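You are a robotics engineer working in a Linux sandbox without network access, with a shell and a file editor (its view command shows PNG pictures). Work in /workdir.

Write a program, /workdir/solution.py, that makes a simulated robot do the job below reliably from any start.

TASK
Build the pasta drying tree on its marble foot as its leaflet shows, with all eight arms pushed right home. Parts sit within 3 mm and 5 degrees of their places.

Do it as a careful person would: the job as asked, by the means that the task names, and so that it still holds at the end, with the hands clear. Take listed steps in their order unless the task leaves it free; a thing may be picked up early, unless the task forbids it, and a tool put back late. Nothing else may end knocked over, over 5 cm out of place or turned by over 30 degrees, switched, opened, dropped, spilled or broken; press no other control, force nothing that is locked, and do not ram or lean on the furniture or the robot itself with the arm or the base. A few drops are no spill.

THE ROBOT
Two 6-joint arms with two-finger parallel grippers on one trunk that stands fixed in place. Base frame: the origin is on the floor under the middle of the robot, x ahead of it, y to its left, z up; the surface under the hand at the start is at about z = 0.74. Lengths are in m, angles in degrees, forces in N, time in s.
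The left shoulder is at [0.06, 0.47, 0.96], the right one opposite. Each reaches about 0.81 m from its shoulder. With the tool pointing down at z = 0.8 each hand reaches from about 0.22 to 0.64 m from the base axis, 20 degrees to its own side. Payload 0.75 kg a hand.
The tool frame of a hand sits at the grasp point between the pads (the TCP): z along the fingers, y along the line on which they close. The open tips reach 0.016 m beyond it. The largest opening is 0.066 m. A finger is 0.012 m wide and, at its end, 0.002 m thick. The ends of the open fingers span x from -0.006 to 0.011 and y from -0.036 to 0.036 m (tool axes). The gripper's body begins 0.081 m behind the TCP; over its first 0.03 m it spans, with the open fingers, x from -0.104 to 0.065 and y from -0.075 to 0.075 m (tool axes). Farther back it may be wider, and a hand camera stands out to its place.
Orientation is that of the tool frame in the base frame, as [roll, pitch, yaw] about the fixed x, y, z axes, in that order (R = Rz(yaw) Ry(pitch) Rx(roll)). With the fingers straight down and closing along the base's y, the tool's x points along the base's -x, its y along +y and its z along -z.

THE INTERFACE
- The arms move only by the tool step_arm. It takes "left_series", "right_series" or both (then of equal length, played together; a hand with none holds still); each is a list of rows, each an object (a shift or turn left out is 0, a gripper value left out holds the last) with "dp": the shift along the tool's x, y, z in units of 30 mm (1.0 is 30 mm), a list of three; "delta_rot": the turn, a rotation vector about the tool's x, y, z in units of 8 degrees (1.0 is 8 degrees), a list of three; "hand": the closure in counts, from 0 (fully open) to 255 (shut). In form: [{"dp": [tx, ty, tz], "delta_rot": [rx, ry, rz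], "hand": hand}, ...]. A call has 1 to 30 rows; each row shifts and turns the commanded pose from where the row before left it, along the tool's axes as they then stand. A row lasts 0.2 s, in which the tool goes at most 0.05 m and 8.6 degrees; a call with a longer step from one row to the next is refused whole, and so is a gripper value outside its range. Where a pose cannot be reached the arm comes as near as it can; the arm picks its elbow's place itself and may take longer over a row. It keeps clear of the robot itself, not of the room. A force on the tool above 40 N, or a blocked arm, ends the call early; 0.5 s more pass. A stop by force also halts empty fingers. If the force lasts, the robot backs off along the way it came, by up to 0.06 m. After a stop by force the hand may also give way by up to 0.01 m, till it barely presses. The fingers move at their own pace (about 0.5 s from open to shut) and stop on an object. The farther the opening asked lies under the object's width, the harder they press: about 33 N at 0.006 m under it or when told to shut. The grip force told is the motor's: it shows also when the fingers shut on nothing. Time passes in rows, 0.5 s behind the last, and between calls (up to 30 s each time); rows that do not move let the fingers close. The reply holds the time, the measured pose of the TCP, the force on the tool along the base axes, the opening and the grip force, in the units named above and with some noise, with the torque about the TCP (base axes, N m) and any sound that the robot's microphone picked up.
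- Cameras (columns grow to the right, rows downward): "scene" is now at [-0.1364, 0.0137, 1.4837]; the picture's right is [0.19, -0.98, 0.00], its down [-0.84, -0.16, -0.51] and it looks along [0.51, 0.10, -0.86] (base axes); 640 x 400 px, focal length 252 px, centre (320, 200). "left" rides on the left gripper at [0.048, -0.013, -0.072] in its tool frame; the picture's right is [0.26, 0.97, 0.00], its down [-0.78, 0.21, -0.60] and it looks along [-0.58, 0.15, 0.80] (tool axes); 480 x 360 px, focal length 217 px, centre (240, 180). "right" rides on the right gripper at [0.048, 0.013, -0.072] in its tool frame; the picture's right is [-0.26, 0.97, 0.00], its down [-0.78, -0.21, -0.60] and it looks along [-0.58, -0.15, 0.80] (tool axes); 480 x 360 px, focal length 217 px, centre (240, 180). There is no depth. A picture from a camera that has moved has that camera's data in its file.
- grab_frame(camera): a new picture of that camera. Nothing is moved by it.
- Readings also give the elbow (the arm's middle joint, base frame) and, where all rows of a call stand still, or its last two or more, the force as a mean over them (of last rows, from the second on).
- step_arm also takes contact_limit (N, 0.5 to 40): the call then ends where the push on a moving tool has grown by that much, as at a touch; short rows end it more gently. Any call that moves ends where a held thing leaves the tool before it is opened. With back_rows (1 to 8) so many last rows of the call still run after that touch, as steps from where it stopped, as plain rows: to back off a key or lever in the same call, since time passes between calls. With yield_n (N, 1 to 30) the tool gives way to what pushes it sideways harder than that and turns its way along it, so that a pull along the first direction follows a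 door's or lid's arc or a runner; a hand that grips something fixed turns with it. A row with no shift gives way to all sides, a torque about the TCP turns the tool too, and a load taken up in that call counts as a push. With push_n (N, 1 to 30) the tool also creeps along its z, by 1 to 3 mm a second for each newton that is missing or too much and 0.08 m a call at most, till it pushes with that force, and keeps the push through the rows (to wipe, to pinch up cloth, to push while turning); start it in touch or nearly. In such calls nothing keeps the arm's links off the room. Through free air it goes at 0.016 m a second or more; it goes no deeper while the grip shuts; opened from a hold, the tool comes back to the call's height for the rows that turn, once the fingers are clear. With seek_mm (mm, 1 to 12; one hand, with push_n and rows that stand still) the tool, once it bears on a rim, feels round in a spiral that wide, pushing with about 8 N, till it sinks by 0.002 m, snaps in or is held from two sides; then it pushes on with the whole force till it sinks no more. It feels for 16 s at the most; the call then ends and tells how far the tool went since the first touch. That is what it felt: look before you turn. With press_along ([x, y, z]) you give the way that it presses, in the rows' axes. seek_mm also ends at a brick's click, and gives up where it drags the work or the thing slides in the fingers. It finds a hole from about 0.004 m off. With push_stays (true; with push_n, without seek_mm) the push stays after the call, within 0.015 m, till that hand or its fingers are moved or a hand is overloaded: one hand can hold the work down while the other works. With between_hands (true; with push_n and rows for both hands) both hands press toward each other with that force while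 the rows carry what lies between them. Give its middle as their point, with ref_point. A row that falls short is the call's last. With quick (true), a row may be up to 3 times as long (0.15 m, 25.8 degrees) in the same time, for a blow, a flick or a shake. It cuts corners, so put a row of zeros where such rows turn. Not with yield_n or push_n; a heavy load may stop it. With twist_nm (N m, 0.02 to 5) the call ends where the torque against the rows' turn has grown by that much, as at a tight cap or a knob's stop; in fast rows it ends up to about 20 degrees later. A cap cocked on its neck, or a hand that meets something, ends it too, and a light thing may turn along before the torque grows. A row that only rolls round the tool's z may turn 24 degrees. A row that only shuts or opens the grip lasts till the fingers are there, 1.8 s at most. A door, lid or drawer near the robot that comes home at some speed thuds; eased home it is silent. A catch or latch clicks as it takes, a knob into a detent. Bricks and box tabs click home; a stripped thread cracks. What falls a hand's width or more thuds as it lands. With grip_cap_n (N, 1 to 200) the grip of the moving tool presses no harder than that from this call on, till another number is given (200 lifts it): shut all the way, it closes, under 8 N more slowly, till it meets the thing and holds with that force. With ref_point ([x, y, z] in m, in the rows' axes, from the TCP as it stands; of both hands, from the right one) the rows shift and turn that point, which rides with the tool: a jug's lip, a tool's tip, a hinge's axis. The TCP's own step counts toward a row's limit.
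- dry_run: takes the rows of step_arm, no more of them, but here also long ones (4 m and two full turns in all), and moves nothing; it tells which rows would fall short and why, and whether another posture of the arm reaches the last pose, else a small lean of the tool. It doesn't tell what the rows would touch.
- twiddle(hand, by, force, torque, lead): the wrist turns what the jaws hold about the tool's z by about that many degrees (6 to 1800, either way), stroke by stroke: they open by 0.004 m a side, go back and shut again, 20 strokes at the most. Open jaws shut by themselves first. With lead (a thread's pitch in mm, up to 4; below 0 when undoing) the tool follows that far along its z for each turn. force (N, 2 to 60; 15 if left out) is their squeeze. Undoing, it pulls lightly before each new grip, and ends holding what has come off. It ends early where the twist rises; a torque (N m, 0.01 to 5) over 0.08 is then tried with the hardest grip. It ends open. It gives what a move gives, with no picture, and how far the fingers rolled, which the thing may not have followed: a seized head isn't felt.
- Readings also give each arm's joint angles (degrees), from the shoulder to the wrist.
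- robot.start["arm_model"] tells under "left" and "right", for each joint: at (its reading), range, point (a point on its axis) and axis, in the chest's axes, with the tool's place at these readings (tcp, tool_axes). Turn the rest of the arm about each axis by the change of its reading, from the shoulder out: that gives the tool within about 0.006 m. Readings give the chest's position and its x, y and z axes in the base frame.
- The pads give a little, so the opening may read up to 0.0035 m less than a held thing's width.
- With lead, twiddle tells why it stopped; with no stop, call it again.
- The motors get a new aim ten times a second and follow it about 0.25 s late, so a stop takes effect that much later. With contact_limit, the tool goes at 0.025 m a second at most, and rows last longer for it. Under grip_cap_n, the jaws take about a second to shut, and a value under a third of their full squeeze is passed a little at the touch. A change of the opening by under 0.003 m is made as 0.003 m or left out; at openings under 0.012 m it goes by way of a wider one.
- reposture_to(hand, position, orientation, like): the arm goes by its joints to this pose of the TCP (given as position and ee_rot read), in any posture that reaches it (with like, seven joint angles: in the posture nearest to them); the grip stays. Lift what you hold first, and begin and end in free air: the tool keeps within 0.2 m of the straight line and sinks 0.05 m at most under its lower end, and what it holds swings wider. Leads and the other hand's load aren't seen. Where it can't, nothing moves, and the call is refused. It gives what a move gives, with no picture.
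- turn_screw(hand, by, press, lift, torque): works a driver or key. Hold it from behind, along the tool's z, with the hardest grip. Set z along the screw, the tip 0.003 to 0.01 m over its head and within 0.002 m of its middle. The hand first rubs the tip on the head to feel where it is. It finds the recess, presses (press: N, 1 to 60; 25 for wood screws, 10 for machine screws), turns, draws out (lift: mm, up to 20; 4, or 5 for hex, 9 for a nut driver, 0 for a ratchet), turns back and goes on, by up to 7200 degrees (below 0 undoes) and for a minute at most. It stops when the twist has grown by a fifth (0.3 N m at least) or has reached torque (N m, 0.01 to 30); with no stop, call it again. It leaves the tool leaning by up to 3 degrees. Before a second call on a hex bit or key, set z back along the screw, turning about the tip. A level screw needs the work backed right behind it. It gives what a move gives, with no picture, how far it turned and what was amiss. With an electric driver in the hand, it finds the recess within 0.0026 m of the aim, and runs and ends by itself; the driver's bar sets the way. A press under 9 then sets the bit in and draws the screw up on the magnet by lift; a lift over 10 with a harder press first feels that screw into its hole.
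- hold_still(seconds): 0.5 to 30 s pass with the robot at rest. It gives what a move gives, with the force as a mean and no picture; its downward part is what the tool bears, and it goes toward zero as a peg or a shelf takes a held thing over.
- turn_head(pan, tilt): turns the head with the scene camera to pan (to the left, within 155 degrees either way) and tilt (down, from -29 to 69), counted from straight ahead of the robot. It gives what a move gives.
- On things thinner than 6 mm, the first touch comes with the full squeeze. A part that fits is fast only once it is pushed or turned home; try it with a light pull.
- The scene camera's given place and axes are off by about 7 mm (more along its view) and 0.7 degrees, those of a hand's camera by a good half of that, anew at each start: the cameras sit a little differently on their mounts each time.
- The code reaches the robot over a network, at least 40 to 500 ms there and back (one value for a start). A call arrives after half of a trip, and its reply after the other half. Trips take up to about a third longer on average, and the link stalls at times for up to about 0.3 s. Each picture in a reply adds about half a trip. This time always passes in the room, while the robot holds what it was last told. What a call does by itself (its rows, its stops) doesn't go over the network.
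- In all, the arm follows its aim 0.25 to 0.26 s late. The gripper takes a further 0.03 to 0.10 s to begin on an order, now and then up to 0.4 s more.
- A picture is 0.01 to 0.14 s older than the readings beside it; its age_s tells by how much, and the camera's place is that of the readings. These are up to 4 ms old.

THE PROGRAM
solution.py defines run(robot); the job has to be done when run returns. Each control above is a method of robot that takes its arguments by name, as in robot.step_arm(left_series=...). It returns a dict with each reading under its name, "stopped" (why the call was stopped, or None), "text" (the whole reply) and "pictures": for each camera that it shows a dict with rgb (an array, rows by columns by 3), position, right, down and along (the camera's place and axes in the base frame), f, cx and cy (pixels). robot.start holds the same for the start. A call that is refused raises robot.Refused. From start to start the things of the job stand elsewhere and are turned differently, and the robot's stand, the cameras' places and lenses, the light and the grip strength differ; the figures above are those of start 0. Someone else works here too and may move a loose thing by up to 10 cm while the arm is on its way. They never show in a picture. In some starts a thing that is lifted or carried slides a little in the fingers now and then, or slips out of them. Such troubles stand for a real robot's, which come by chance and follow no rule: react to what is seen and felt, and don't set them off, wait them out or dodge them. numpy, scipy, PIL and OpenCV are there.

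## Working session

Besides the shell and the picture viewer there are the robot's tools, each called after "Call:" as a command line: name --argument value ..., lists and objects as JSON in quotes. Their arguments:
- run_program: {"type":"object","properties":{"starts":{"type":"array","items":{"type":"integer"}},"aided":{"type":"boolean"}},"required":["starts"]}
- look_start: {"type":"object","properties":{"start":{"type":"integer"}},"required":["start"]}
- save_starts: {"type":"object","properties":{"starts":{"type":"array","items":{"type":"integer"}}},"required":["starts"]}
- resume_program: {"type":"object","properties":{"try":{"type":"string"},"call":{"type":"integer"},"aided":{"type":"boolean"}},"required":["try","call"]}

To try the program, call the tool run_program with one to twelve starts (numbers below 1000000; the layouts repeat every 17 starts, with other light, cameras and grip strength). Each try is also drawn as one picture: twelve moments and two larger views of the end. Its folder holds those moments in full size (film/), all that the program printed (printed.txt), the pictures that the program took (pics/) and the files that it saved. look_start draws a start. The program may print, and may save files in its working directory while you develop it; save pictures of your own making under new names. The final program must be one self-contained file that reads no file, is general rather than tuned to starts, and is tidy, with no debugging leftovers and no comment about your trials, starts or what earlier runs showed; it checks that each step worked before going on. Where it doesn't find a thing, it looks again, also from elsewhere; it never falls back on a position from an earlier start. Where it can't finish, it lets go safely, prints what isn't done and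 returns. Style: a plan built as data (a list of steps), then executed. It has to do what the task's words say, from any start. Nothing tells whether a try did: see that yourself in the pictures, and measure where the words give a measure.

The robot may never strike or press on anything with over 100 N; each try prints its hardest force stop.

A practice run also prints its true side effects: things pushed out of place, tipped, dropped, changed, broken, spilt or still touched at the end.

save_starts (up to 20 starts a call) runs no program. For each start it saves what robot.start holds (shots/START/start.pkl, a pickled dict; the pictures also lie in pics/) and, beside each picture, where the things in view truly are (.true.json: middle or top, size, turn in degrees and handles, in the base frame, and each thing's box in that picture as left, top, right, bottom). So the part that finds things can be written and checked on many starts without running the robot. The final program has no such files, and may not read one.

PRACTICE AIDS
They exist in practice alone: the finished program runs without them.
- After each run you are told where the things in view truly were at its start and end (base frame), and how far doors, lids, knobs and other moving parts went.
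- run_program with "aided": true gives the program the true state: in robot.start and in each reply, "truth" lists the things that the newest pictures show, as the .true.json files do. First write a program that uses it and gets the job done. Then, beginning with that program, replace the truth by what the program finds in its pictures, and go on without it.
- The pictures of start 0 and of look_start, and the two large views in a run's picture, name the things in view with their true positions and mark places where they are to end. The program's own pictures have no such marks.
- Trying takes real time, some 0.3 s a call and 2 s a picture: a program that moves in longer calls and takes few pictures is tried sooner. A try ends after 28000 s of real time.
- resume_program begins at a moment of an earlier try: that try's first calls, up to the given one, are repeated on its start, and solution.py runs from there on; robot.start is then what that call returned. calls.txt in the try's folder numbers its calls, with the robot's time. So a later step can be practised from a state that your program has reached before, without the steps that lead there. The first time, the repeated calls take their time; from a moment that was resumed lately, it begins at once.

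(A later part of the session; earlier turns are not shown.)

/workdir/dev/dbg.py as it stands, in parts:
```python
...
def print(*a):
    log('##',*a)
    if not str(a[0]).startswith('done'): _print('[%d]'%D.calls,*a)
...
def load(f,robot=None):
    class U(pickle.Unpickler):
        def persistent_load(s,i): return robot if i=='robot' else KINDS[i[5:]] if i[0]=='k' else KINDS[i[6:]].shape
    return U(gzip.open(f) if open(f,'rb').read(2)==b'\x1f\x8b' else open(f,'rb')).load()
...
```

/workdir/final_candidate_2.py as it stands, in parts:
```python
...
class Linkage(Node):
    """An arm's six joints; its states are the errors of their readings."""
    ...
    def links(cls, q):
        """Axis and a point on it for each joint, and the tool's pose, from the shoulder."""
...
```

```bash
cd /workdir && export OMP_NUM_THREADS=1 OPENBLAS_NUM_THREADS=1 && python - <<'EOF'
import json,pickle,numpy as np
np.set_printoptions(precision=2,suppress=True,linewidth=220)
d='runs/059_start292/'
last=None
for n in range(95,232):
    try: t=json.load(open(d+'truth%03d.json'%n))
    except: continue
    T={x['name']:x for x in t}
    s=' '.join('%s %s y%.0f t%.0f'%(k[:6],np.round(np.array(T[k]['centre'])*1000).astype(int),T[k]['yaw'],T[k]['tilt']) for k in ('marble foot','dark hub','short spacer','teal hub') if k in T)
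    if s!=last and (n<135 or n>225): print(n,s)
    last=s
F=pickle.load(open(d+'follows.pkl','rb'))
for f in F:
    if f['side']=='left' and 380<f['call']<552:
        print(f['call'],f['names'][-1][:6],'n%2d'%f['n'],'move',(f['goal']-f['q0'])[1:3],'way',f['way'].astype(int),'off',f['read']-f['goal'],'trim',f['trim'][:,1],f['trim'][:,2],'q',f['goal'][1:3].round(0))
EOF
```

```text
95 marble [360  21 760] y-140 t0 dark h [358  22 922] y-143 t1 short  [358  23 962] y-55 t1 teal h [ 357   24 1002] y123 t1
96 marble [360  21 760] y-140 t0 dark h [358  22 922] y-143 t1 short  [358  22 962] y-55 t1 teal h [ 358   23 1002] y123 t1
100 marble [360  21 760] y-140 t0 dark h [361  23 922] y-143 t1 short  [360  24 962] y-55 t1 teal h [ 360   25 1002] y124 t1
101 marble [360  21 760] y-140 t0 dark h [359  22 922] y-143 t1 short  [359  23 961] y-55 t1 teal h [ 359   24 1001] y123 t1
102 marble [360  21 760] y-140 t0 dark h [360  22 922] y-139 t0 short  [359  22 960] y-49 t0 teal h [359  22 998] y132 t0
103 marble [360  21 760] y-140 t0 dark h [360  21 921] y-139 t0 short  [360  20 959] y-49 t0 teal h [360  20 997] y132 t0
104 marble [369  22 760] y133 t0 dark h [367  22 929] y129 t3 short  [366  22 967] y-144 t2 teal h [ 364   22 1007] y35 t1
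105 marble [369  22 760] y133 t0 dark h [367  22 929] y129 t2 short  [366  22 968] y-143 t1 teal h [ 365   22 1008] y35 t1
106 marble [369  22 760] y133 t0 dark h [367  22 929] y129 t2 short  [366  21 968] y-143 t1 teal h [ 366   22 1008] y35 t1
107 marble [369  22 760] y133 t0 dark h [368  21 929] y129 t2 short  [367  21 968] y-143 t1 teal h [ 366   21 1009] y35 t1
109 marble [369  22 760] y133 t0 dark h [368  21 929] y129 t2 short  [367  21 968] y-143 t1 teal h [ 366   21 1008] y35 t1
111 marble [369  22 760] y133 t0 dark h [368  21 928] y129 t2 short  [367  21 968] y-143 t1 teal h [ 366   21 1008] y35 t1
113 marble [369  22 760] y133 t0 dark h [369  22 928] y129 t0 short  [368  22 967] y-143 t1 teal h [ 368   22 1008] y36 t1
114 marble [369  22 760] y133 t0 dark h [368  22 927] y129 t1 short  [367  21 967] y-143 t1 teal h [ 366   21 1008] y35 t1
116 marble [369  22 760] y133 t0 dark h [368  22 927] y129 t2 short  [367  21 967] y-143 t1 teal h [ 366   21 1008] y35 t1
119 marble [369  22 760] y133 t0 dark h [369  22 926] y129 t0 short  [368  22 967] y-143 t1 teal h [ 367   22 1007] y36 t1
120 marble [369  22 760] y133 t0 dark h [368  22 926] y129 t1 short  [367  21 967] y-143 t1 teal h [ 367   21 1007] y35 t1
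121 marble [369  22 760] y133 t0 dark h [369  22 921] y133 t0 short  [369  22 959] y-137 t0 teal h [369  22 997] y43 t0
123 marble [368  18 760] y45 t0 dark h [366  20 922] y42 t2 short  [364  21 962] y129 t3 teal h [ 363   22 1008] y-52 t1
124 marble [368  18 760] y45 t0 dark h [365  19 923] y42 t1 short  [365  20 963] y129 t2 teal h [ 363   21 1010] y-52 t2
125 marble [368  18 760] y45 t0 dark h [366  19 923] y42 t1 short  [365  20 963] y129 t2 teal h [ 364   20 1010] y-52 t2
126 marble [368  18 760] y45 t0 dark h [366  18 922] y42 t1 short  [365  19 963] y129 t2 teal h [ 364   20 1010] y-52 t2
129 marble [368  18 760] y45 t0 dark h [367  19 922] y42 t1 short  [366  20 963] y129 t2 teal h [ 366   21 1010] y-52 t2
130 marble [368  18 760] y45 t0 dark h [366  18 922] y42 t1 short  [365  19 963] y129 t2 teal h [ 364   20 1010] y-52 t2
131 marble [368  18 760] y45 t0 dark h [366  18 922] y42 t1 short  [365  19 962] y129 t2 teal h [ 364   20 1010] y-52 t2
230 marble [368  20 760] y43 t0 dark h [368  20 921] y43 t0 short  [368  20 959] y133 t0 teal h [375 166 772] y98 t14
382 settle n 4 move [3.92 0.  ] way [-1  1 -1 -1 -1  1] off [ 0.18  1.06 -1.6  -0.93  0.68  1.05] trim [-0.25  0.8 ] [0.2  1.53] q [ 24. 119.]
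383 settle n 1 move [-1.06  1.59] way [-1 -1  1  1 -1 -1] off [ 0.16  0.35 -0.67 -0.6   0.12  0.56] trim [-0.05  0.8 ] [0.2  1.33] q [ 24. 119.]
384 settle n 1 move [-0.35  0.67] way [-1 -1  1  1 -1 -1] off [ 0.17  0.37 -0.73 -0.52  0.19  0.4 ] trim [-0.05  0.93] [0.   1.33] q [ 24. 119.]
385 settle n 1 move [-0.37  0.73] way [-1 -1  1  1 -1 -1] off [ 0.16  0.33 -0.65 -0.52  0.21  0.5 ] trim [-0.05  1.06] [-0.2   1.33] q [ 24. 119.]
387 settle n 2 move [1.59 0.19] way [-1  1  1 -1 -1  1] off [ 0.11  1.02 -0.36 -0.71  0.16  0.87] trim [-0.05  1.17] [-0.4   1.33] q [ 26. 119.]
388 settle n 1 move [-1.02  0.35] way [-1 -1  1  1 -1 -1] off [ 0.09  0.06 -0.16 -0.56  0.02  0.69] trim [0.15 1.17] [-0.52  1.33] q [ 26. 119.]
389 settle n 1 move [-0.06  0.16] way [-1 -1  1  1  0 -1] off [-0.09  0.06 -0.06 -0.59  0.04  0.62] trim [0.15 1.2 ] [-0.58  1.33] q [ 26. 119.]
390 settle n 1 move [-0.06  0.05] way [ 1 -1  1  1 -1 -1] off [ 0.21  0.05 -0.17 -0.28  0.11  0.39] trim [0.15 1.22] [-0.6   1.33] q [ 26. 119.]
391 glide n 4 move [ 4.12 -1.3 ] way [-1  1 -1 -1 -1  1] off [ 0.06  0.82 -1.26 -0.87  0.36  1.14] trim [0.15 1.23] [-0.66  1.33] q [ 31. 117.]
393 glide n 5 move [-4.78  0.27] way [ 0 -1  1  1  1 -1] off [ 0.06  0.25 -0.2  -0.1   0.85 -0.07] trim [0.15 1.23] [-0.66  1.33] q [ 26. 117.]
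395 travel n31 move [-14.47 -32.3 ] way [-1  1 -1  1 -1 -1] off [-0.17 -0.44  0.96  0.9  -1.09 -1.21] trim [0.15 1.23] [-0.66  1.33] q [12. 84.]
397 settle n 3 move [1.12 2.1 ] way [ 1  1  1 -1 -1  1] off [ 0.08 -0.47  1.72  0.71 -0.63 -0.7 ] trim [0.15 1.23] [-0.66  1.33] q [13. 87.]
398 settle n 1 move [ 0.46 -1.69] way [-1  1 -1 -1  1  1] off [-0.15 -0.34  0.69  0.46 -0.43 -0.29] trim [-0.01  1.23] [-0.46  1.33] q [13. 87.]
400 settle n 1 move [ 0.62 -0.35] way [ 1  1 -1 -1 -1  1] off [ 0.01 -0.36  0.83  0.38 -0.91 -0.57] trim [-0.13  1.23] [-0.46  1.53] q [13. 87.]
401 settle n 1 move [ 0.36 -0.83] way [ 0  1 -1 -1  1  1] off [-0.04 -0.13  0.44  0.45 -0.25 -0.55] trim [-0.26  1.23] [-0.46  1.73] q [13. 87.]
402 settle n 1 move [ 0.13 -0.43] way [ 1  1 -1 -1  1  1] off [-0.06 -0.08  0.04  0.45 -0.1  -0.55] trim [-0.3   1.23] [-0.46  1.88] q [13. 87.]
409 glide n 6 move [-7.89  2.32] way [ 1 -1  1 -1  1  1] off [-0.11 -1.35  1.09  0.55  0.21 -0.81] trim [-0.33  1.23] [-0.46  1.9 ] q [ 6. 94.]
412 settle n 4 move [3.3  1.53] way [-1  1  1  1 -1 -1] off [-0.32  0.16  1.28  0.95 -0.31 -1.12] trim [-0.33  1.23] [-0.46  1.9 ] q [ 8. 96.]
413 settle n 2 move [-0.18 -1.25] way [ 1 -1 -1 -1  1  1] off [-0.24 -1.13  0.27  0.45 -0.21 -0.52] trim [-0.27  1.23] [-0.26  1.9 ] q [ 8. 96.]
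414 settle n 1 move [ 1.13 -0.25] way [ 1  1 -1 -1  1  1] off [-0.16 -0.04  0.23  0.95 -0.31 -1.04] trim [-0.27  1.03] [-0.26  1.99] q [ 8. 96.]
415 glide n 4 move [ 4.24 -1.97] way [ 1  1 -1 -1 -1  1] off [-0.17  0.02  0.03  0.86 -0.07 -1.17] trim [-0.29  1.03] [-0.26  2.07] q [12. 95.]
418 glide n44 move [ 10.61 -15.9 ] way [ 1  1 -1 -1  1  1] off [ 0.03 -0.53  0.64 -1.11 -0.48  0.12] trim [-0.29  1.03] [-0.26  2.07] q [22. 79.]
419 glide n 2 move [-0.69  1.28] way [-1 -1  1  1 -1 -1] off [-0.12 -1.69  1.97  0.48 -0.77 -0.14] trim [-0.29  1.03] [-0.26  2.07] q [21. 81.]
454 glide n10 move [-2.65  4.37] way [-1 -1  1  1 -1 -1] off [-0.11 -1.66  1.59  0.16 -0.45  0.24] trim [-0.29  1.03] [-0.26  2.07] q [17. 86.]
455 glide n 4 move [ 1.94 -2.33] way [ 1  1 -1 -1  1  1] off [-0.   -0.38  0.55 -0.49 -0.1   0.8 ] trim [-0.29  1.03] [-0.26  2.07] q [18. 85.]
458 glide n 6 move [-5.81  0.2 ] way [ 1 -1 -1  1  1  1] off [ 0.1  -1.6   0.85  0.04  0.04  0.72] trim [-0.29  1.03] [-0.26  2.07] q [11. 87.]
461 travel n33 move [ 10.7  -14.28] way [-1  1 -1  1  1 -1] off [-0.69 -0.63  1.07  1.01  0.22 -2.58] trim [-0.29  1.03] [-0.26  2.07] q [20. 73.]
463 settle n 4 move [2.74 0.25] way [ 1  1  1  1 -1  1] off [-0.3  -0.46  1.89  1.05 -0.15 -1.81] trim [-0.29  1.03] [-0.26  2.07] q [23. 75.]
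464 settle n 1 move [ 0.45 -1.89] way [ 1  1 -1 -1  1  1] off [-0.1  -0.16  0.64  0.69  0.16 -1.76] trim [-0.45  1.03] [-0.06  2.07] q [23. 75.]
465 settle n 1 move [ 0.16 -0.64] way [ 1  1 -1 -1 -1  1] off [-0.16 -0.2   0.79  0.68 -0.22 -1.75] trim [-0.5   1.03] [-0.06  2.27] q [23. 75.]
466 settle n 1 move [ 0.2  -0.79] way [ 1  1 -1 -1  1  1] off [-0.03 -0.01  0.45  0.36  0.24 -1.45] trim [-0.57  1.03] [-0.06  2.47] q [23. 75.]
467 glide n 4 move [2.04 0.32] way [ 1  1  1  1 -1  1] off [-0.11  0.02  1.38  0.78 -0.01 -1.33] trim [-0.58  1.03] [-0.06  2.63] q [25. 75.]
472 glide n88 move [-2.83  3.75] way [ 1  1 -1 -1  1  1] off [ 0.37  0.02 -0.37 -1.47 -0.68  0.67] trim [-0.58  1.03] [-0.06  2.63] q [22. 80.]
473 glide n 2 move [-0.63  1.08] way [-1 -1  1  1 -1 -1] off [ 0.11 -1.24  1.55 -0.   -0.59  0.42] trim [-0.58  1.03] [-0.06  2.63] q [21. 81.]
532 glide n10 move [-3.76  6.73] way [-1 -1  1  1 -1 -1] off [ 0.01 -1.09  1.41 -0.01 -0.3   0.98] trim [-0.58  1.03] [-0.06  2.63] q [17. 89.]
533 glide n 4 move [ 1.74 -2.34] way [ 1  1 -1 -1  1  1] off [ 0.2   0.46 -0.09 -1.03 -0.22  1.4 ] trim [-0.58  1.03] [-0.06  2.63] q [17. 88.]
536 glide n 6 move [-6.3   1.38] way [ 1 -1  1  1  1 -1] off [ 0.27 -1.2   0.99 -0.49 -0.14  0.84] trim [-0.58  1.03] [-0.06  2.63] q [11. 89.]
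539 travel n32 move [ 12.19 -21.4 ] way [-1  1 -1  1  1 -1] off [-0.38  0.01  0.89  0.93 -0.15 -2.24] trim [-0.58  1.03] [-0.06  2.63] q [22. 69.]
541 settle n 3 move [2.78 0.3 ] way [-1  1  1  1 -1 -1] off [-0.31 -0.12  1.55  0.56 -0.39 -1.95] trim [-0.58  1.03] [-0.06  2.63] q [25. 70.]
542 settle n 1 move [ 0.12 -1.53] way [ 1  1 -1 -1  1  1] off [-0.01 -0.16  0.43  0.15 -0.24 -1.57] trim [-0.62  1.03] [0.14 2.63] q [25. 70.]
543 settle n 1 move [ 0.16 -0.43] way [ 0  1 -1 -1  1  1] off [-0.01  0.24  0.25  0.02  0.08 -1.33] trim [-0.68  1.03] [0.14 2.78] q [25. 70.]
544 settle n 1 move [-0.24 -0.24] way [ 0 -1 -1  0 -1  1] off [-0.19 -1.54  0.6   0.47 -0.28 -1.58] trim [-0.6   1.03] [0.14 2.86] q [25. 70.]
545 glide n 6 move [3.28 0.56] way [ 1  1  1 -1 -1  1] off [ 0.03  0.19  1.31  0.37 -0.23 -1.23] trim [-0.6   0.83] [0.14 3.06] q [27. 71.]
550 glide n89 move [-6.72  9.93] way [ 1  1 -1 -1  1  1] off [ 0.24  0.06  0.16 -2.12 -0.95  1.71] trim [-0.6   0.83] [0.14 3.06] q [20. 82.]
551 glide n 2 move [-0.45  0.84] way [-1 -1  1  1 -1 -1] off [ 0.03 -1.3   1.9  -0.55 -1.12  1.12] trim [-0.6   0.83] [0.14 3.06] q [20. 83.]
```

```bash
cd /workdir && export OMP_NUM_THREADS=1 OPENBLAS_NUM_THREADS=1 && sed -n '/^class Linkage/,/^class [A-Z]/p' src/40_belief.py | head -90; python -c "import matplotlib; print(matplotlib.__version__)"; cat > dev/lagdata.py <<'EOF'
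import pickle,glob,os,numpy as np
np.set_printoptions(precision=2,suppress=True,linewidth=220)
def series(lo=59,hi=999):
    out=[]
    for p in sorted(glob.glob('/workdir/runs/*/follows.pkl')):
        n=int(os.path.basename(os.path.dirname(p))[:3])
        if not lo<=n<=hi: continue
        F=pickle.load(open(p,'rb'))
        for side in ('left','right'):
            out.append((os.path.dirname(p)[-12:],side,[f for f in F if f['side']==side]))
    return out
EOF
python - <<'EOF'
import sys; sys.path.insert(0,'dev')
from lagdata import *
from collections import Counter
S=series()
print(Counter((tuple(f['names'][-2:]),f['host']) for _,_,F in S for f in F).most_common())
EOF
```

```text
class Linkage(Node):
    """An arm's six joints; its states are the errors of their readings."""

    UPPER, FORE, HAND = np.array([0.06, 0, 0.3]), 0.3, 0.2
    LOW, HIGH = np.array([-170, -100, 10, -172, 8, -172]), np.array([170, 66, 170, 172, 122, 172])

    def __init__(self, belief, base):
        super().__init__(belief, base, doubt=np.diag(np.array([1.2, 0.7, 0.7, 3, 2, 3]) * DEG) ** 2)
        self.read, self.errors = np.zeros(6), np.zeros(6)

    @classmethod
    def links(cls, q):
        """Axis and a point on it for each joint, and the tool's pose, from the shoulder."""
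        turret = about_z(q[0])
        fore = turret @ about_y(q[1] + q[2])
        elbow = turret @ about_y(q[1]) @ cls.UPPER
        wrist = elbow + fore[:, 2] * cls.FORE
        rolled = fore @ about_z(q[3])
        R = rolled @ about_y(q[4]) @ about_z(q[5])
        axes = np.array([UP, turret[:, 1], turret[:, 1], fore[:, 2], rolled[:, 1], R[:, 2]])
        points = np.array([0 * UP, 0 * UP, elbow, wrist, wrist, wrist])
        return axes, points, frame(R, wrist + R[:, 2] * cls.HAND)

    @classmethod
    def solve(cls, T):
        """Joint angles for a tool pose from the shoulder; None if it is out of reach."""
        wrist = T[:3, 3] - cls.HAND * T[:3, 2]
        upper, kink = np.linalg.norm(cls.UPPER), np.arctan2(cls.UPPER[0], cls.UPPER[2])
        cosine = (wrist @ wrist - upper ** 2 - cls.FORE ** 2) / (2 * upper * cls.FORE)
        if abs(cosine) > 1:
            return None
        bend = np.arccos(cosine)
        lean = np.arctan2(np.hypot(*wrist[:2]), wrist[2])
        lean -= np.arctan2(cls.FORE * np.sin(bend), upper + cls.FORE * cosine)
        M = (about_z(heading(wrist)) @ about_y((lean + bend) / DEG)).T @ T[:3, :3]
        return np.array([heading(wrist) * DEG, lean - kink, bend + kink, np.arctan2(M[1, 2], M[0, 2]),
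                         np.arccos(np.clip(M[2, 2], -1, 1)), np.arctan2(M[2, 1], -M[2, 0])]) / DEG

    def correct(self, change):
        self.errors = self.errors + change / DEG

    def world(self):
        return self.parent.world() @ self.links(self.read + self.errors)[2]

    def own_rates(self):
        axes, points, _ = self.links(self.read + self.errors)
        base = self.parent.world()
        axes = axes @ base[:3, :3].T
        return np.c_[np.cross(carry(base, points), axes), axes].T
[((('grasp', 'settle'), False), 962), ((('enter', 'settle'), False), 873), ((('turn', 'glide'), True), 376), ((('grasp', 'glide'), False), 297), ((('let_go', 'glide'), False), 296), ((('grasp', 'travel'), False), 282), ((('pick', 'glide'), False), 190), ((('enter', 'travel'), False), 178), ((('park', 'travel'), False), 177), ((('show_tip', 'settle'), False), 170), ((('peer', 'travel'), False), 151), ((('show_tip', 'glide'), False), 118), ((('set_down', 'settle'), False), 52), ((('set_down', 'travel'), False), 36), ((('press', 'glide'), True), 18), ((('bring_foot', 'glide'), False), 15)]Traceback (most recent call last):
  File "<string>", line 1, in <module>
    import matplotlib; print(matplotlib.__version__)
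    ^^^^^^^^^^^^^^^^^
ModuleNotFoundError: No module named 'matplotlib'
```

```bash
cd /workdir && export OMP_NUM_THREADS=1 OPENBLAS_NUM_THREADS=1 && cat >> dev/lagdata.py <<'EOF'
import sys; sys.path.insert(0,'/workdir')
import final_candidate_2 as S2
DEG=np.pi/180
def table(F):
    rows=[]
    for f in F:
        if f['host'] or f['names'][-2] in ('bring_foot',) or f['names'][-2:]==['grasp','glide']: continue
        rows.append(f)
    q=np.array([f['goal'] for f in rows]); way=np.array([f['way'] for f in rows]); off=np.array([f['read']-f['goal'] for f in rows])
    obs=off+np.array([f['lag'] for f in rows]); moved=np.array([f['read']-f['q0'] for f in rows])
    last=np.array([f['goal']-f['before'] for f in rows])
    lean=np.array([S2.Linkage.links(x)[2][:3,2]@S2.level(x[0]) for x in q])
    return dict(q=q,way=way,off=off,obs=obs,moved=moved,last=last,lean=lean,kind=np.array([f['names'][-1] for f in rows]),caller=np.array([f['names'][-2] for f in rows]),n=np.array([f['n'] for f in rows]),load=np.array([bool(f['load']) for f in rows]))
EOF
python - <<'EOF'
import sys; sys.path.insert(0,'dev')
from lagdata import *
S=[(a,b,table(F)) for a,b,F in series()]
allk=np.concatenate([t['kind'] for _,_,t in S]); off=np.vstack([t['off'] for _,_,t in S])
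for k in ('travel','glide','settle'): print(k,'rms off',np.sqrt((off[allk==k]**2).mean(0)))
def feats(t,j,level):
    q,w=t['q'],t['way']; one=np.ones(len(q))
    u=np.sin(q[:,1]*DEG+0.2); v=np.sin((q[:,1]+q[:,2])*DEG)
    X=[one,w[:,j]]
    if level>=1: X+=[q[:,j]/50]
    if level>=2: X+=[u,v,t['lean']]
    if level>=3: X+=[q[:,i]/50 for i in range(6) if i!=j]
    if level>=4: X+=[w[:,i] for i in range(6) if i!=j]
    if level>=5: X+=[w[:,j]*u,w[:,j]*v,w[:,j]*t['lean'],w[:,j]*q[:,2]/50]
    if level>=6: X+=[np.tanh(t['last'][:,j]/1.),np.tanh(t['last'][:,j]/0.2),t['load']*1.]
    return np.array(X).T
for level in range(7):
    out=[]
    for j in range(6):
        ss=0;n=0
        for _,_,t in S:
            ok=(t['way'][:,j]!=0)&((t['moved'][:,j]*t['way'][:,j]>0.1)|(t['n']>5))
            X=feats(t,j,level)[ok]; y=t['obs'][ok,j]
            r=y-X@np.linalg.lstsq(X,y,rcond=None)[0]; ss+=r@r; n+=len(y)-X.shape[1]
        out.append(np.sqrt(ss/n))
    print(level,np.array(out))
EOF
```

```text
travel rms off [0.24 0.33 0.43 0.25 0.29 0.39]
glide rms off [0.13 0.31 0.38 0.31 0.26 0.39]
settle rms off [0.12 0.23 0.35 0.29 0.24 0.37]
0 [0.19 0.44 0.46 0.33 0.3  0.39]
1 [0.18 0.32 0.43 0.29 0.3  0.36]
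2 [0.17 0.26 0.37 0.27 0.26 0.35]
3 [0.16 0.23 0.32 0.26 0.24 0.33]
4 [0.16 0.23 0.32 0.25 0.23 0.32]
5 [0.16 0.21 0.31 0.25 0.23 0.31]
6 [0.16 0.21 0.3  0.25 0.23 0.31]
```

```bash
cd /workdir && export OMP_NUM_THREADS=1 OPENBLAS_NUM_THREADS=1 && python - <<'EOF'
import sys; sys.path.insert(0,'dev')
from lagdata import *
S=[(a,b,table(F)) for a,b,F in series()]
def base(t,j):
    q,w=t['q'],t['way']; one=np.ones(len(q))
    u=np.sin(q[:,1]*DEG+0.2); v=np.sin((q[:,1]+q[:,2])*DEG)
    return np.array([one,w[:,j],u,v,t['lean'],np.sin(q[:,3]*DEG)]).T
def okk(t,j): return (t['way'][:,j]!=0)&((t['moved'][:,j]*t['way'][:,j]>0.1)|(t['n']>5))
ks=[1,2,3,4,5,6,8,10,12,15,20,25,30,40,50,60,80,100]
print('k',ks)
for mode in ('add','mul'):
  for j in range(6):
    out=[]
    for k in ks:
        ss=0;n=0
        for _,_,t in S:
            ok=okk(t,j); a=k*t['q'][:,j]*DEG; m=1 if mode=='add' else t['way'][:,j]
            X=np.c_[base(t,j),m*np.sin(a),m*np.cos(a)][ok]; y=t['obs'][ok,j]
            r=y-X@np.linalg.lstsq(X,y,rcond=None)[0]; ss+=r@r; n+=len(y)-X.shape[1]
        out.append(np.sqrt(ss/n))
    print(mode,j,np.array(out))
# variogram: same way / opposite way, by own-joint distance and time
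print('variogram')
edges=[0,0.5,1,2,4,8,16,32,64]
for j in range(6):
    for label,same,near in (('same way, close in time',1,1),('same way, far in time',1,0)):
        D=[];V=[]
        for _,_,t in S:
            ok=okk(t,j); X=base(t,j)[ok]; y=t['obs'][ok,j]; r=y-X@np.linalg.lstsq(X,y,rcond=None)[0]
            q=t['q'][ok]; w=t['way'][ok,j]; i=np.arange(len(ok))[ok]
            a,b=np.triu_indices(len(y),1); sel=(w[a]==w[b])&((i[b]-i[a]<6)==bool(near))
            D.append(abs(q[a,j]-q[b,j])[sel]); V.append(((r[a]-r[b])**2/2)[sel])
        D=np.concatenate(D);V=np.concatenate(V)
        print(j,label,np.array([np.sqrt(V[(D>=l)&(D<h)].mean()) for l,h in zip(edges,edges[1:])]))
EOF
```

```text
k [1, 2, 3, 4, 5, 6, 8, 10, 12, 15, 20, 25, 30, 40, 50, 60, 80, 100]
add 0 [0.16 0.16 0.16 0.16 0.16 0.16 0.17 0.17 0.17 0.17 0.17 0.17 0.16 0.17 0.17 0.17 0.17 0.17]
add 1 [0.26 0.26 0.26 0.26 0.26 0.26 0.26 0.26 0.26 0.27 0.26 0.27 0.26 0.26 0.26 0.27 0.27 0.27]
add 2 [0.36 0.37 0.37 0.37 0.37 0.37 0.39 0.38 0.39 0.4  0.4  0.4  0.4  0.4  0.39 0.4  0.4  0.4 ]
add 3 [0.27 0.26 0.26 0.26 0.26 0.26 0.26 0.27 0.27 0.27 0.27 0.27 0.27 0.27 0.27 0.27 0.27 0.27]
add 4 [0.25 0.25 0.25 0.25 0.25 0.26 0.26 0.26 0.26 0.27 0.27 0.27 0.27 0.27 0.27 0.27 0.27 0.27]
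add 5 [0.33 0.33 0.33 0.33 0.33 0.33 0.34 0.33 0.34 0.33 0.34 0.34 0.34 0.34 0.34 0.34 0.34 0.34]
mul 0 [0.17 0.17 0.17 0.17 0.17 0.17 0.16 0.17 0.17 0.17 0.17 0.17 0.17 0.17 0.17 0.17 0.17 0.17]
mul 1 [0.25 0.25 0.25 0.26 0.26 0.26 0.26 0.26 0.26 0.26 0.27 0.27 0.27 0.27 0.26 0.27 0.27 0.27]
mul 2 [0.4 0.4 0.4 0.4 0.4 0.4 0.4 0.4 0.4 0.4 0.4 0.4 0.4 0.4 0.4 0.4 0.4 0.4]
mul 3 [0.27 0.27 0.27 0.27 0.27 0.27 0.27 0.27 0.27 0.27 0.26 0.27 0.27 0.27 0.27 0.27 0.27 0.27]
mul 4 [0.27 0.27 0.27 0.27 0.27 0.27 0.27 0.27 0.27 0.27 0.27 0.27 0.27 0.27 0.27 0.27 0.27 0.27]
mul 5 [0.34 0.33 0.34 0.34 0.34 0.33 0.34 0.34 0.34 0.34 0.34 0.34 0.34 0.34 0.34 0.34 0.34 0.34]
variogram
0 same way, close in time [0.11 0.1  0.1  0.1  0.13 0.13 0.13 0.14]
0 same way, far in time [0.18 0.17 0.15 0.16 0.16 0.14 0.15 0.17]
1 same way, close in time [0.17 0.16 0.17 0.17 0.19 0.23 0.24 0.26]
1 same way, far in time [0.23 0.24 0.25 0.26 0.26 0.27 0.26 0.27]
2 same way, close in time [0.2  0.22 0.22 0.24 0.25 0.28 0.28 0.34]
2 same way, far in time [0.35 0.35 0.34 0.38 0.36 0.38 0.4  0.41]
3 same way, close in time [0.17 0.17 0.18 0.22 0.23 0.25 0.18 0.21]
3 same way, far in time [0.25 0.27 0.28 0.28 0.29 0.28 0.27 0.25]
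4 same way, close in time [0.18 0.18 0.16 0.19 0.19 0.2  0.22 0.21]
4 same way, far in time [0.26 0.24 0.25 0.25 0.25 0.25 0.28 0.29]
5 same way, close in time [0.21 0.22 0.23 0.28 0.28 0.33 0.32 0.26]
5 same way, far in time [0.33 0.32 0.32 0.32 0.32 0.35 0.37 0.34]
```

```bash
cd /workdir && export OMP_NUM_THREADS=1 OPENBLAS_NUM_THREADS=1 && cat >> dev/lagdata.py <<'EOF'
def jac(q):
    axes,points,T=S2.Linkage.links(q)
    return np.c_[np.cross(points,axes),axes].T   # twist about the shoulder origin per radian
def prior(q,way):
    load=np.sin(q[1]*DEG+0.2)+0.6*np.sin((q[1]+q[2])*DEG)
    lean=S2.Linkage.links(q)[2][:3,2]@S2.level(q[0])
    sag=np.array([0,0.05+1.05*load+0.2*lean,0.45,-0.4*np.sin(q[3]*DEG),0.15*lean,0])
    fr=np.array([0.11,0.5+0.5*load,0.32,0.15,0.2,0.2])
    return sag,fr
EOF
python - <<'EOF'
import sys; sys.path.insert(0,'dev')
from lagdata import *
S=[(a,b,table(F)) for a,b,F in series()]
for W in (20,40,1000):
  for mode in ('joint','cart','both'):
    ss=np.zeros(6);n=np.zeros(6);p=0
    for _,_,t in S:
        N=len(t['q']); nw=max(1,N//W); X=[];y=[];J=[]
        for i in range(N):
            q,w=t['q'][i],t['way'][i]; sag,fr=prior(q,w); Ji=np.linalg.inv(jac(q)); k=min(i*nw//N,nw-1)
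            for j in range(6):
                if w[j]==0 or not(t['moved'][i,j]*w[j]>0.1 or t['n'][i]>5): continue
                x=np.zeros(12*nw+18); x[-18+j]=1; x[-12+j]=w[j]*fr[j]; x[-6+j]=sag[j]
                if mode!='cart': x[12*k+j]=1
                if mode!='joint': x[12*k+6:12*k+12]=Ji[j]
                X.append(x); y.append(t['obs'][i,j]); J.append(j)
        X=np.array(X);y=np.array(y);J=np.array(J)
        c,_,rank,_=np.linalg.lstsq(X,y,rcond=None); r=y-X@c
        for j in range(6): ss[j]+=r[J==j]@r[J==j]; n[j]+=(J==j).sum()-rank/6
    print(W,mode,np.sqrt(ss/n))
EOF
```

```text
20 joint [0.16 0.23 0.35 0.26 0.23 0.37]
20 cart [0.12 0.18 0.25 0.22 0.2  0.28]
20 both [0.12 0.17 0.25 0.22 0.2  0.27]
40 joint [0.17 0.24 0.38 0.27 0.25 0.38]
40 cart [0.13 0.19 0.28 0.23 0.21 0.29]
40 both [0.13 0.19 0.28 0.23 0.21 0.29]
1000 joint [0.19 0.28 0.47 0.28 0.29 0.39]
1000 cart [0.18 0.24 0.38 0.27 0.27 0.35]
1000 both [0.18 0.24 0.38 0.27 0.27 0.35]
```

```bash
cd /workdir && export OMP_NUM_THREADS=1 OPENBLAS_NUM_THREADS=1 && head -c 1500 runs/059_start292/calls.txt; echo; sed -n 100,104p runs/059_start292/calls.txt | cut -c1-400; cat > dev/drift.py <<'EOF'
import sys; sys.path.insert(0,'/workdir/dev')
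from lagdata import *
def fit(F,smooth=3.0):
    rows=[f for f in F if not(f['host'] or f['names'][-2] in ('bring_foot',) or f['names'][-2:]==['grasp','glide'])]
    N=len(rows); X=[];y=[]
    for i,f in enumerate(rows):
        q,w=f['goal'],f['way']; sag,fr=prior(q,w); Ji=np.linalg.inv(jac(q)); obs=f['read']-q+f['lag']
        for j in range(6):
            if w[j]==0 or not((f['read']-f['q0'])[j]*w[j]>0.1 or f['n']>5): continue
            x=np.zeros(6*N+18); x[-18+j]=1; x[-12+j]=w[j]*fr[j]; x[-6+j]=sag[j]; x[6*i:6*i+6]=Ji[j]
            X.append(x/0.2); y.append((obs[j]-sag[j]+w[j]*fr[j])/0.2)
    for i in range(N):
        for j in range(6):
            x=np.zeros(6*N+18); x[6*i+j]=1
            if i: x[6*i-6+j]=-1
            X.append(x*smooth/(0.15 if j<3 else 0.3)); y.append(0)
    for j in range(18):
        x=np.zeros(6*N+18); x[-18+j]=1/0.3; X.append(x); y.append(0)
    c=np.linalg.lstsq(np.array(X),np.array(y),rcond=None)[0]
    return rows,c[:6*N].reshape(N,6),c[-18:].reshape(3,6)
if __name__=='__main__':
    for a,b,F in series():
        if sys.argv[1] in a and b==sys.argv[2]:
            rows,E,c=fit(F); print(c)
            for f,e in zip(rows,E):
                p=S2.Linkage.links(f['goal'])[2][:3,3]
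                print(f['call'],f['names'][-2:],f['n'],e[:3]*DEG*1000,e[3:],'at tool',(e[:3]+np.cross(e[3:],p))*DEG*1000)
EOF
python dev/drift.py 292 left | awk 'NR<5 || NR%2==0' | head -90
```

```text
1 1.9 s reposture_to
2 2.2 s grab_frame
3 4.3 s reposture_to
4 5.7 s reposture_to
5 5.9 s grab_frame
6 8.0 s reposture_to
7 9.3 s turn_head
8 9.6 s grab_frame
9 14.6 s step_arm
10 14.9 s grab_frame
11 18.6 s step_arm
12 18.8 s grab_frame
13 22.2 s step_arm
14 22.5 s grab_frame
15 29.2 s step_arm
16 33.5 s step_arm
17 33.8 s grab_frame
18 41.2 s step_arm
19 41.5 s grab_frame
20 48.1 s step_arm
21 55.0 s step_arm
22 56.6 s step_arm
23 56.9 s grab_frame
24 59.5 s step_arm
25 59.8 s grab_frame
26 61.7 s step_arm
27 63.4 s step_arm
28 65.5 s step_arm
29 66.9 s step_arm
30 69.2 s step_arm
31 76.5 s step_arm
32 83.3 s step_arm
33 84.9 s step_arm
34 85.1 s grab_frame
35 87.7 s step_arm
36 89.2 s step_arm
37 90.8 s step_arm
38 92.8 s step_arm
39 93.7 s step_arm
40 95.1 s step_arm
41 97.7 s step_arm
42 97.9 s grab_frame
43 105.5 s step_arm
44 106.8 s step_arm
45 107.1 s grab_frame
46 109.6 s step_arm
47 110.0 s grab_frame
48 112.1 s step_arm
49 114.3 s step_arm
50 116.0 s step_arm
51 118.4 s step_arm
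52 125.4 s step_arm
53 131.3 s step_arm
54 131.6 s grab_frame
55 134.1 s step_arm
56 136.1 s step_arm
57 137.1 s step_arm
58 138.4 s step_arm
59 141.0 s step_arm
60 141.3 s grab_frame
61 148.4 s step_arm
62 149.8 s step_arm
63 151.2 s step_arm
64 156.6 s step_arm
65 156.9 s grab_frame
66 159.3 s step_arm
67 159.6 s grab_frame
68 161.7 s step_arm
69 163.2 s step_arm
70 165.5 s step_arm
71 166.9 s step_arm
72 170.7 s step_arm
73 172.7 s step_arm
74 174.7 s step_arm
75 175.7 s step_arm
76 177
100 234.5 s step_arm
101 236.1 s step_arm
102 236.3 s grab_frame
103 238.1 s step_arm
104 239.5 s step_arm
[[-0.06  0.18 -0.21 -0.09  0.06  0.12]
 [-0.14 -0.11 -0.62 -0.85  0.11 -0.89]
 [-0.   -0.01 -0.09 -0.3   0.06 -0.  ]]
9 ['peer', 'travel'] 17 [-0.39 -0.24 -0.15] [ 0.07 -0.05 -0.01] at tool [-0.41 -0.24 -0.34]
13 ['peer', 'travel'] 7 [ 0.49  0.83 -0.03] [ 0.14 -0.06  0.01] at tool [0.53 0.95 0.01]
22 ['grasp', 'travel'] 31 [-0.23  1.67 -0.34] [ 0.1  -0.14 -0.03] at tool [-0.09  1.77 -0.36]
26 ['grasp', 'settle'] 2 [-0.07  1.64 -1.36] [ 0.06 -0.11 -0.02] at tool [ 0.13  1.72 -1.2 ]
30 ['pick', 'glide'] 5 [ 0.44  0.52 -0.76] [0.   0.03 0.01] at tool [ 0.42  0.57 -0.91]
35 ['set_down', 'settle'] 3 [ 0.51  1.01 -1.62] [-0.08 -0.    0.02] at tool [ 0.54  0.86 -1.51]
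37 ['set_down', 'settle'] 1 [-0.16  0.69 -1.06] [-0.02 -0.01  0.01] at tool [-0.11  0.69 -0.99]
44 ['grasp', 'travel'] 22 [ 0.27  0.72 -1.05] [-0.03 -0.   -0.01] at tool [ 0.22  0.63 -0.92]
48 ['grasp', 'settle'] 2 [ 0.25  1.88 -0.81] [-0.11  0.01 -0.03] at tool [ 0.11  1.47 -0.31]
53 ['set_down', 'travel'] 53 [ 0.31  0.75 -0.23] [-0.09 -0.06 -0.03] at tool [0.33 0.39 0.35]
59 ['let_go', 'glide'] 6 [ 0.33  1.52 -0.74] [-0.13 -0.05 -0.04] at tool [0.28 1.04 0.02]
79 ['peer', 'travel'] 20 [-0.08  0.87 -0.74] [-0.08 -0.13 -0.03] at tool [-0.    0.54  0.58]
83 ['grasp', 'travel'] 22 [-0.6   0.23 -1.36] [-0.07 -0.09 -0.01] at tool [-0.48  0.05 -0.68]
87 ['grasp', 'settle'] 2 [-0.75 -0.41 -0.06] [ 0.03 -0.12  0.01] at tool [-0.42 -0.26  0.47]
91 ['pick', 'glide'] 5 [ 0.15 -0.41 -0.17] [ 0.16 -0.12  0.  ] at tool [ 0.42 -0.05 -0.1 ]
94 ['enter', 'settle'] 3 [-0.81  0.64 -0.86] [ 0.11 -0.14 -0.03] at tool [-0.79  0.69 -1.  ]
97 ['enter', 'settle'] 1 [ 0.19  0.25 -0.74] [ 0.07 -0.18 -0.06] at tool [ 0.08  0.08 -0.38]
107 ['grasp', 'travel'] 15 [ 0.03  0.76 -1.13] [-0.02 -0.16 -0.08] at tool [ 0.28  0.41 -0.5 ]
111 ['grasp', 'settle'] 2 [-0.26  1.09 -1.64] [-0.06 -0.11 -0.04] at tool [-0.01  0.76 -1.17]
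115 ['pick', 'glide'] 5 [ 0.48  0.25 -0.44] [ 0.14 -0.09 -0.01] at tool [ 0.71  0.59 -0.37]
119 ['enter', 'settle'] 3 [-0.51  0.69 -0.35] [ 0.1  -0.04 -0.01] at tool [-0.56  0.67 -0.92]
122 ['enter', 'settle'] 1 [-0.58  0.63 -0.98] [ 0.08  0.02 -0.04] at tool [-0.88  0.45 -1.68]
124 ['enter', 'settle'] 1 [ 0.15  0.42 -0.93] [ 0.02  0.09 -0.05] at tool [-0.24  0.18 -1.59]
134 ['grasp', 'travel'] 4 [-0.21  1.41 -1.66] [-0.02  0.09 -0.01] at tool [-0.24  1.38 -1.89]
137 ['grasp', 'settle'] 1 [ 0.53  0.35 -1.4 ] [-0.04  0.03  0.03] at tool [ 0.73  0.47 -1.23]
188 ['grasp', 'travel'] 35 [ 0.55  0.47 -2.89] [-0.05  0.01  0.05] at tool [ 0.93  0.7  -2.56]
191 ['grasp', 'settle'] 1 [ 0.51 -0.12 -3.51] [-0.03 -0.01  0.06] at tool [ 0.96  0.16 -3.24]
193 ['grasp', 'settle'] 1 [ 0.43 -0.48 -4.03] [ 0.02 -0.04  0.08] at tool [ 1.06 -0.1  -4.01]
239 ['grasp', 'travel'] 38 [ 0.34  0.56 -4.86] [ 0.03 -0.08  0.09] at tool [ 1.04  0.96 -4.76]
242 ['grasp', 'settle'] 1 [ 0.55  0.53 -4.73] [-0.02  0.01  0.06] at tool [ 1.04  0.82 -4.63]
287 ['let_go', 'glide'] 6 [-0.94  1.21 -5.56] [ 0.01  0.01 -0.01] at tool [-0.97  1.18 -5.69]
292 ['grasp', 'settle'] 3 [-0.06  0.72 -5.31] [-0.05  0.03 -0.06] at tool [-0.51  0.45 -5.07]
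294 ['grasp', 'settle'] 1 [ 0.24  1.3  -5.57] [-0.09  0.06 -0.08] at tool [-0.39  0.92 -5.15]
340 ['let_go', 'glide'] 6 [ 0.31  2.75 -6.1 ] [-0.11  0.03 -0.06] at tool [-0.14  2.43 -5.51]
344 ['grasp', 'settle'] 4 [ 1.    2.53 -5.78] [-0.03 -0.01 -0.08] at tool [ 0.96  2.04 -5.7 ]
346 ['grasp', 'settle'] 1 [ 1.04  2.23 -5.25] [ 0.07 -0.05 -0.1 ] at tool [ 1.08  1.85 -5.06]
349 ['grasp', 'settle'] 1 [ 0.43  2.67 -5.77] [-0.01 -0.11 -0.12] at tool [ 0.63  1.99 -5.19]
351 ['grasp', 'settle'] 1 [ 0.73  3.38 -5.74] [-0.01 -0.14 -0.15] at tool [ 1.01  2.57 -4.96]
355 ['enter', 'travel'] 22 [ 1.37  3.48 -6.47] [-0.05 -0.16 -0.18] at tool [-0.13  2.59 -5.26]
358 ['enter', 'settle'] 1 [ 1.92  2.86 -5.91] [-0.   -0.14 -0.2 ] at tool [ 0.29  1.81 -5.14]
360 ['enter', 'settle'] 1 [ 1.36  2.57 -5.88] [ 0.02 -0.15 -0.21] at tool [-0.34  1.47 -5.29]
363 ['enter', 'settle'] 1 [ 0.43  3.33 -6.38] [ 0.05 -0.14 -0.2 ] at tool [-1.17  2.28 -6.04]
365 ['enter', 'settle'] 1 [ 0.48  3.38 -5.88] [ 0.03 -0.16 -0.15] at tool [-0.76  2.58 -5.28]
369 ['enter', 'settle'] 1 [ 1.1   2.43 -5.13] [-0.   -0.2  -0.12] at tool [ 0.08  1.79 -4.06]
371 ['enter', 'settle'] 2 [ 0.63  2.43 -5.18] [-0.05 -0.25 -0.1 ] at tool [-0.26  1.9  -3.46]
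378 ['let_go', 'glide'] 6 [-0.21  2.92 -6.55] [-0.03 -0.24 -0.1 ] at tool [-1.11  2.43 -5.07]
382 ['grasp', 'settle'] 4 [ 0.34  2.36 -6.19] [-0.01 -0.23 -0.08] at tool [ 0.84  1.79 -4.63]
384 ['grasp', 'settle'] 1 [ 0.68  2.11 -6.26] [ 0.04 -0.21 -0.06] at tool [ 1.18  1.83 -4.9 ]
387 ['grasp', 'settle'] 2 [ 0.74  2.47 -6.76] [-0.   -0.21 -0.04] at tool [ 1.29  2.22 -5.36]
389 ['grasp', 'settle'] 1 [ 0.62  2.57 -7.77] [-0.09 -0.15 -0.07] at tool [ 0.93  1.83 -6.56]
393 ['pick', 'glide'] 5 [ 0.79  3.1  -7.62] [-0.09 -0.07 -0.08] at tool [ 0.81  2.3  -6.89]
397 ['enter', 'settle'] 3 [ 0.32  3.27 -6.63] [ 0.01 -0.15 -0.04] at tool [-0.14  3.06 -5.96]
400 ['enter', 'settle'] 1 [-0.83  3.89 -7.16] [ 0.06 -0.19  0.  ] at tool [-1.01  3.84 -6.68]
402 ['enter', 'settle'] 1 [-1.62  2.97 -6.68] [ 0.1  -0.21  0.01] at tool [-1.78  2.91 -6.38]
412 ['grasp', 'settle'] 4 [-0.37  2.87 -5.93] [ 0.01 -0.   -0.03] at tool [-0.61  2.7  -5.98]
414 ['grasp', 'settle'] 1 [-3.32  3.21 -7.27] [ 0.04  0.   -0.07] at tool [-3.83  2.84 -7.55]
461 ['grasp', 'travel'] 33 [-3.1   4.12 -7.5 ] [-0.1   0.11 -0.14] at tool [-4.01  3.68 -7.19]
464 ['grasp', 'settle'] 1 [-2.1   3.5  -9.33] [-0.1  -0.18 -0.17] at tool [-3.67  2.84 -7.63]
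466 ['grasp', 'settle'] 1 [ -1.4    3.52 -11.06] [-0.16 -0.3  -0.23] at tool [-3.68  2.61 -8.34]
539 ['grasp', 'travel'] 32 [ 0.83  3.53 -9.97] [-0.28 -0.03 -0.33] at tool [-1.81  2.45 -7.59]
542 ['grasp', 'settle'] 1 [ -1.49   2.92 -12.32] [-0.22 -0.32 -0.36] at tool [-4.82  1.43 -8.97]
544 ['grasp', 'settle'] 1 [ -2.33   2.82 -12.88] [-0.25 -0.33 -0.55] at tool [-7.22  0.41 -9.21]
956 ['park', 'travel'] 17 [ -1.33   2.72 -11.52] [-0.34 -0.29 -0.78] at tool [ -1.6    1.02 -10.77]
```

```bash
cd /workdir && export OMP_NUM_THREADS=1 OPENBLAS_NUM_THREADS=1 && cat > /tmp/d2.py <<'EOF'
import sys; sys.path.insert(0,'/workdir/dev')
from drift import *
np.set_printoptions(precision=1,suppress=True,linewidth=250)
for a,b,F in series():
    rows,E,c=fit(F,4)
    p=np.array([0.35,-0.45 if b=='left' else 0.45,0])
    at=(E[:,:3]+np.cross(E[:,3:],p))*DEG*1000
    idx=np.linspace(3,len(rows)-3,8).astype(int)
    print(a,b[0],'x',at[idx,0],'y',at[idx,1],'z',at[idx,2],'rot',E[-3,3:])
EOF
python /tmp/d2.py
```

```text
059_start283 l x [ 1.  -0.4 -1.  -0.8 -0.6 -0.8  0.   0.5] y [1.3 0.5 0.7 0.5 0.4 0.2 0.4 2.1] z [-1.  -2.8 -2.2 -1.8 -3.3 -4.  -3.3 -4.4] rot [0.4 0.1 0.1]
059_start283 r x [ 0.1 -0.2 -1.  -1.8 -2.8 -2.6 -2.1 -2.7] y [-0.1 -0.5 -0.2  0.6 -0.6 -0.7 -0.6 -0.7] z [-0.7  0.4  0.5 -2.3 -1.2 -2.9 -2.3 -1.8] rot [-0.3 -0.  -0. ]
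059_start284 l x [-0.7  0.4  0.4  1.1  0.6  0.9  1.1  0. ] y [-0.9 -0.7 -0.4 -0.8 -0.7 -0.3  0.3  2.9] z [-1.  -0.1  0.3 -0.3 -0.9 -0.7 -0.3  1.1] rot [0.2 0.1 0.2]
059_start284 r x [ 0.4  0.3 -0.6  0.1  0.2  0.6  0.8  1.2] y [ 0.5  0.5  0.4 -0.8 -0.6 -0.1 -0.7 -0.4] z [-1.3  0.7  0.9  0.9 -0.5  0.4 -0.  -0.9] rot [-0.3 -0.1  0.2]
059_start285 l x [-0.3 -0.3  1.9  2.5  2.   1.8  1.6  1.5] y [ 0.2 -0.4 -0.6 -2.  -2.  -2.4 -2.1 -2.4] z [ 0.1  0.  -0.3 -1.3 -2.4 -1.9 -1.6 -2. ] rot [0.1 0.  0.1]
059_start285 r x [ 0.3 -0.7 -0.8  0.2 -0.   0.3 -0.7 -1.9] y [-0.   0.8  1.2  1.6  1.5  0.8  0.8  0.8] z [ 0.2  0.3 -0.3 -1.4 -1.1 -0.3 -0.7  0.2] rot [0.1 0.2 0.1]
059_start286 l x [ 0.5  1.   1.9  1.7  1.   0.3  0.8 -0.5] y [ 0.6  0.6 -0.3  0.8 -0.9 -0.6  0.2  1.2] z [-0.4 -1.8 -2.1 -0.9 -3.3 -3.1 -7.5 -7.6] rot [0.3 0.1 0.3]
059_start286 r x [ 1.1  0.4  1.6  0.3 -0.3 -0.9 -0.7  1.2] y [ 0.3 -1.3 -1.2 -2.5 -2.9 -2.4 -2.6 -2.7] z [-0.5  0.8  0.9 -0.4 -0.4 -0.2  0.4 -0.4] rot [-0.   0.1  0.3]
059_start287 l x [-0.6  0.2 -0.5  0.5 -0.6 -0.5 -0.7  0. ] y [ 0.8 -0.   0.2  1.   2.9  4.2  5.1  7.7] z [-1.1 -1.2 -0.7 -1.   0.1 -1.5 -2.4 -2. ] rot [-0.  -0.1  0.2]
059_start287 r x [0.3 1.9 2.3 1.5 1.3 2.  2.2 2.4] y [ 0.4  0.5 -0.2  0.2 -0.7 -1.6 -2.1 -1.6] z [-1.2  0.3  0.3 -0.2 -1.7 -1.4 -2.4 -0.6] rot [-0.2 -0.3 -0.2]
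059_start288 l x [-0.4 -0.5  0.1  0.9  1.4  1.1  0.8  1.6] y [-0.2  0.7 -0.7 -0.3  0.6  1.6  1.   0.6] z [ 0.5  0.7 -1.1  0.9  2.6  4.1  1.6  1.2] rot [ 0.2 -0.1  0. ]
059_start288 r x [-0.2  1.1  1.9  1.3  2.2  2.3  3.8  2.7] y [-1.2 -0.4 -0.2 -1.7 -1.6 -1.6 -1.4 -1.5] z [-0.6 -1.4 -2.2 -2.7 -2.8 -3.3 -3.5 -5.1] rot [-0.2 -0.  -0.2]
059_start289 l x [-0.5 -0.9 -1.2 -1.5 -2.4 -1.6 -1.4 -1. ] y [-0.1  0.7  0.1 -0.7 -0.3 -0.8 -0.8 -0.4] z [-0.9 -0.8 -0.6  0.1 -2.  -3.2 -2.7 -3. ] rot [ 0.2 -0.   0. ]
059_start289 r x [-0.2  0.3 -1.  -0.3 -0.7 -1.2 -1.6 -0.4] y [-0.3 -1.5 -1.5 -1.3 -2.5 -2.  -2.2 -2.2] z [-0.4 -0.1  0.  -0.7 -1.4 -1.7 -1.9 -2.1] rot [-0.3  0.1  0.2]
059_start290 l x [-0.5  0.5 -0.8 -2.2 -2.8 -3.8 -4.8 -3.5] y [ 0.7 -0.8 -0.7  1.8  0.3  1.4  2.1  3.3] z [-1.7 -3.4 -3.6 -0.1 -0.4 -2.6 -3.5 -3.4] rot [0.3 0.3 0.2]
059_start290 r x [-0.3  0.   0.1 -0.1  0.3  0.4  0.8 -0.7] y [-0.2  0.3 -2.3 -1.9 -2.4 -3.3 -3.3 -2.4] z [ 1.7  0.4 -1.1 -1.9 -0.2 -1.4  0.  -0. ] rot [ 0.  -0.3  0. ]
059_start291 l x [-0.6  0.7 -0.7 -0.1  0.2 -0.7 -0.3  0.3] y [ 0.2  0.4 -0.6 -1.  -2.  -1.  -0.2  1.5] z [ 0.4 -0.3  0.2 -0.8 -1.7 -2.  -0.9 -3.2] rot [-0.  -0.   0.4]
059_start291 r x [-0.5  1.4  0.1  0.  -2.4 -1.5 -1.8 -1.6] y [-0.2  2.3  0.4  1.5 -0.2 -1.1  0.2 -1.5] z [-2.6 -0.3 -1.6 -1.6 -2.2 -0.8 -0.1  0.2] rot [ 0.2  0.5 -0.2]
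059_start292 l x [-0.1  0.1  0.   0.9 -0.4 -0.2 -1.4 -6.1] y [1.  1.2 0.5 0.2 1.9 1.8 3.5 0.1] z [-0.7  0.5 -0.7 -4.  -5.4 -3.7 -6.4 -9.2] rot [-0.2 -0.3 -0.5]
059_start292 r x [-0.2  0.4  0.3  0.8  1.5 -1.3  1.1  1.2] y [-0.9 -0.  -1.1 -0.7 -0.9 -0.8 -0.5 -1.2] z [ 1.3 -2.8 -0.6 -1.3  0.  -1.  -1.8  1. ] rot [0.  0.1 0.1]
059_start293 l x [ 0.1  0.4  1.5 -0.1 -1.1 -1.9 -1.  -1.1] y [-0.7  0.5 -0.6  1.   0.5  1.2 -0.2  1.1] z [ 1.2  0.4  0.7  1.7  1.3  0.5  0.7 -0.7] rot [0.3 0.1 0.1]
059_start293 r x [-0.2 -0.5  0.1 -0.8 -0.9 -1.9 -2.4 -0.7] y [-0.5 -0.1 -0.5 -0.  -0.3 -0.2 -0.8 -1.4] z [0.5 0.7 0.6 0.7 1.1 0.9 0.9 1.5] rot [ 0.1  0.3 -0.2]
059_start294 l x [ 0.6 -1.  -0.4  0.3 -0.3 -0.6 -0.   0.7] y [0.6 0.7 0.9 0.3 2.  1.  0.7 0.9] z [ 0.9 -0.3 -0.6  0.  -0.7 -1.5 -1.2 -1.6] rot [-0.1  0.1 -0.1]
059_start294 r x [-0.5 -1.5 -0.8 -0.1 -0.4 -0.1 -1.4 -0.8] y [0.4 0.  0.7 1.2 1.9 1.7 1.9 2.2] z [-0.8 -1.3  0.9  1.5  1.6  2.5  1.6  1.7] rot [ 0.1 -0.  -0. ]
```

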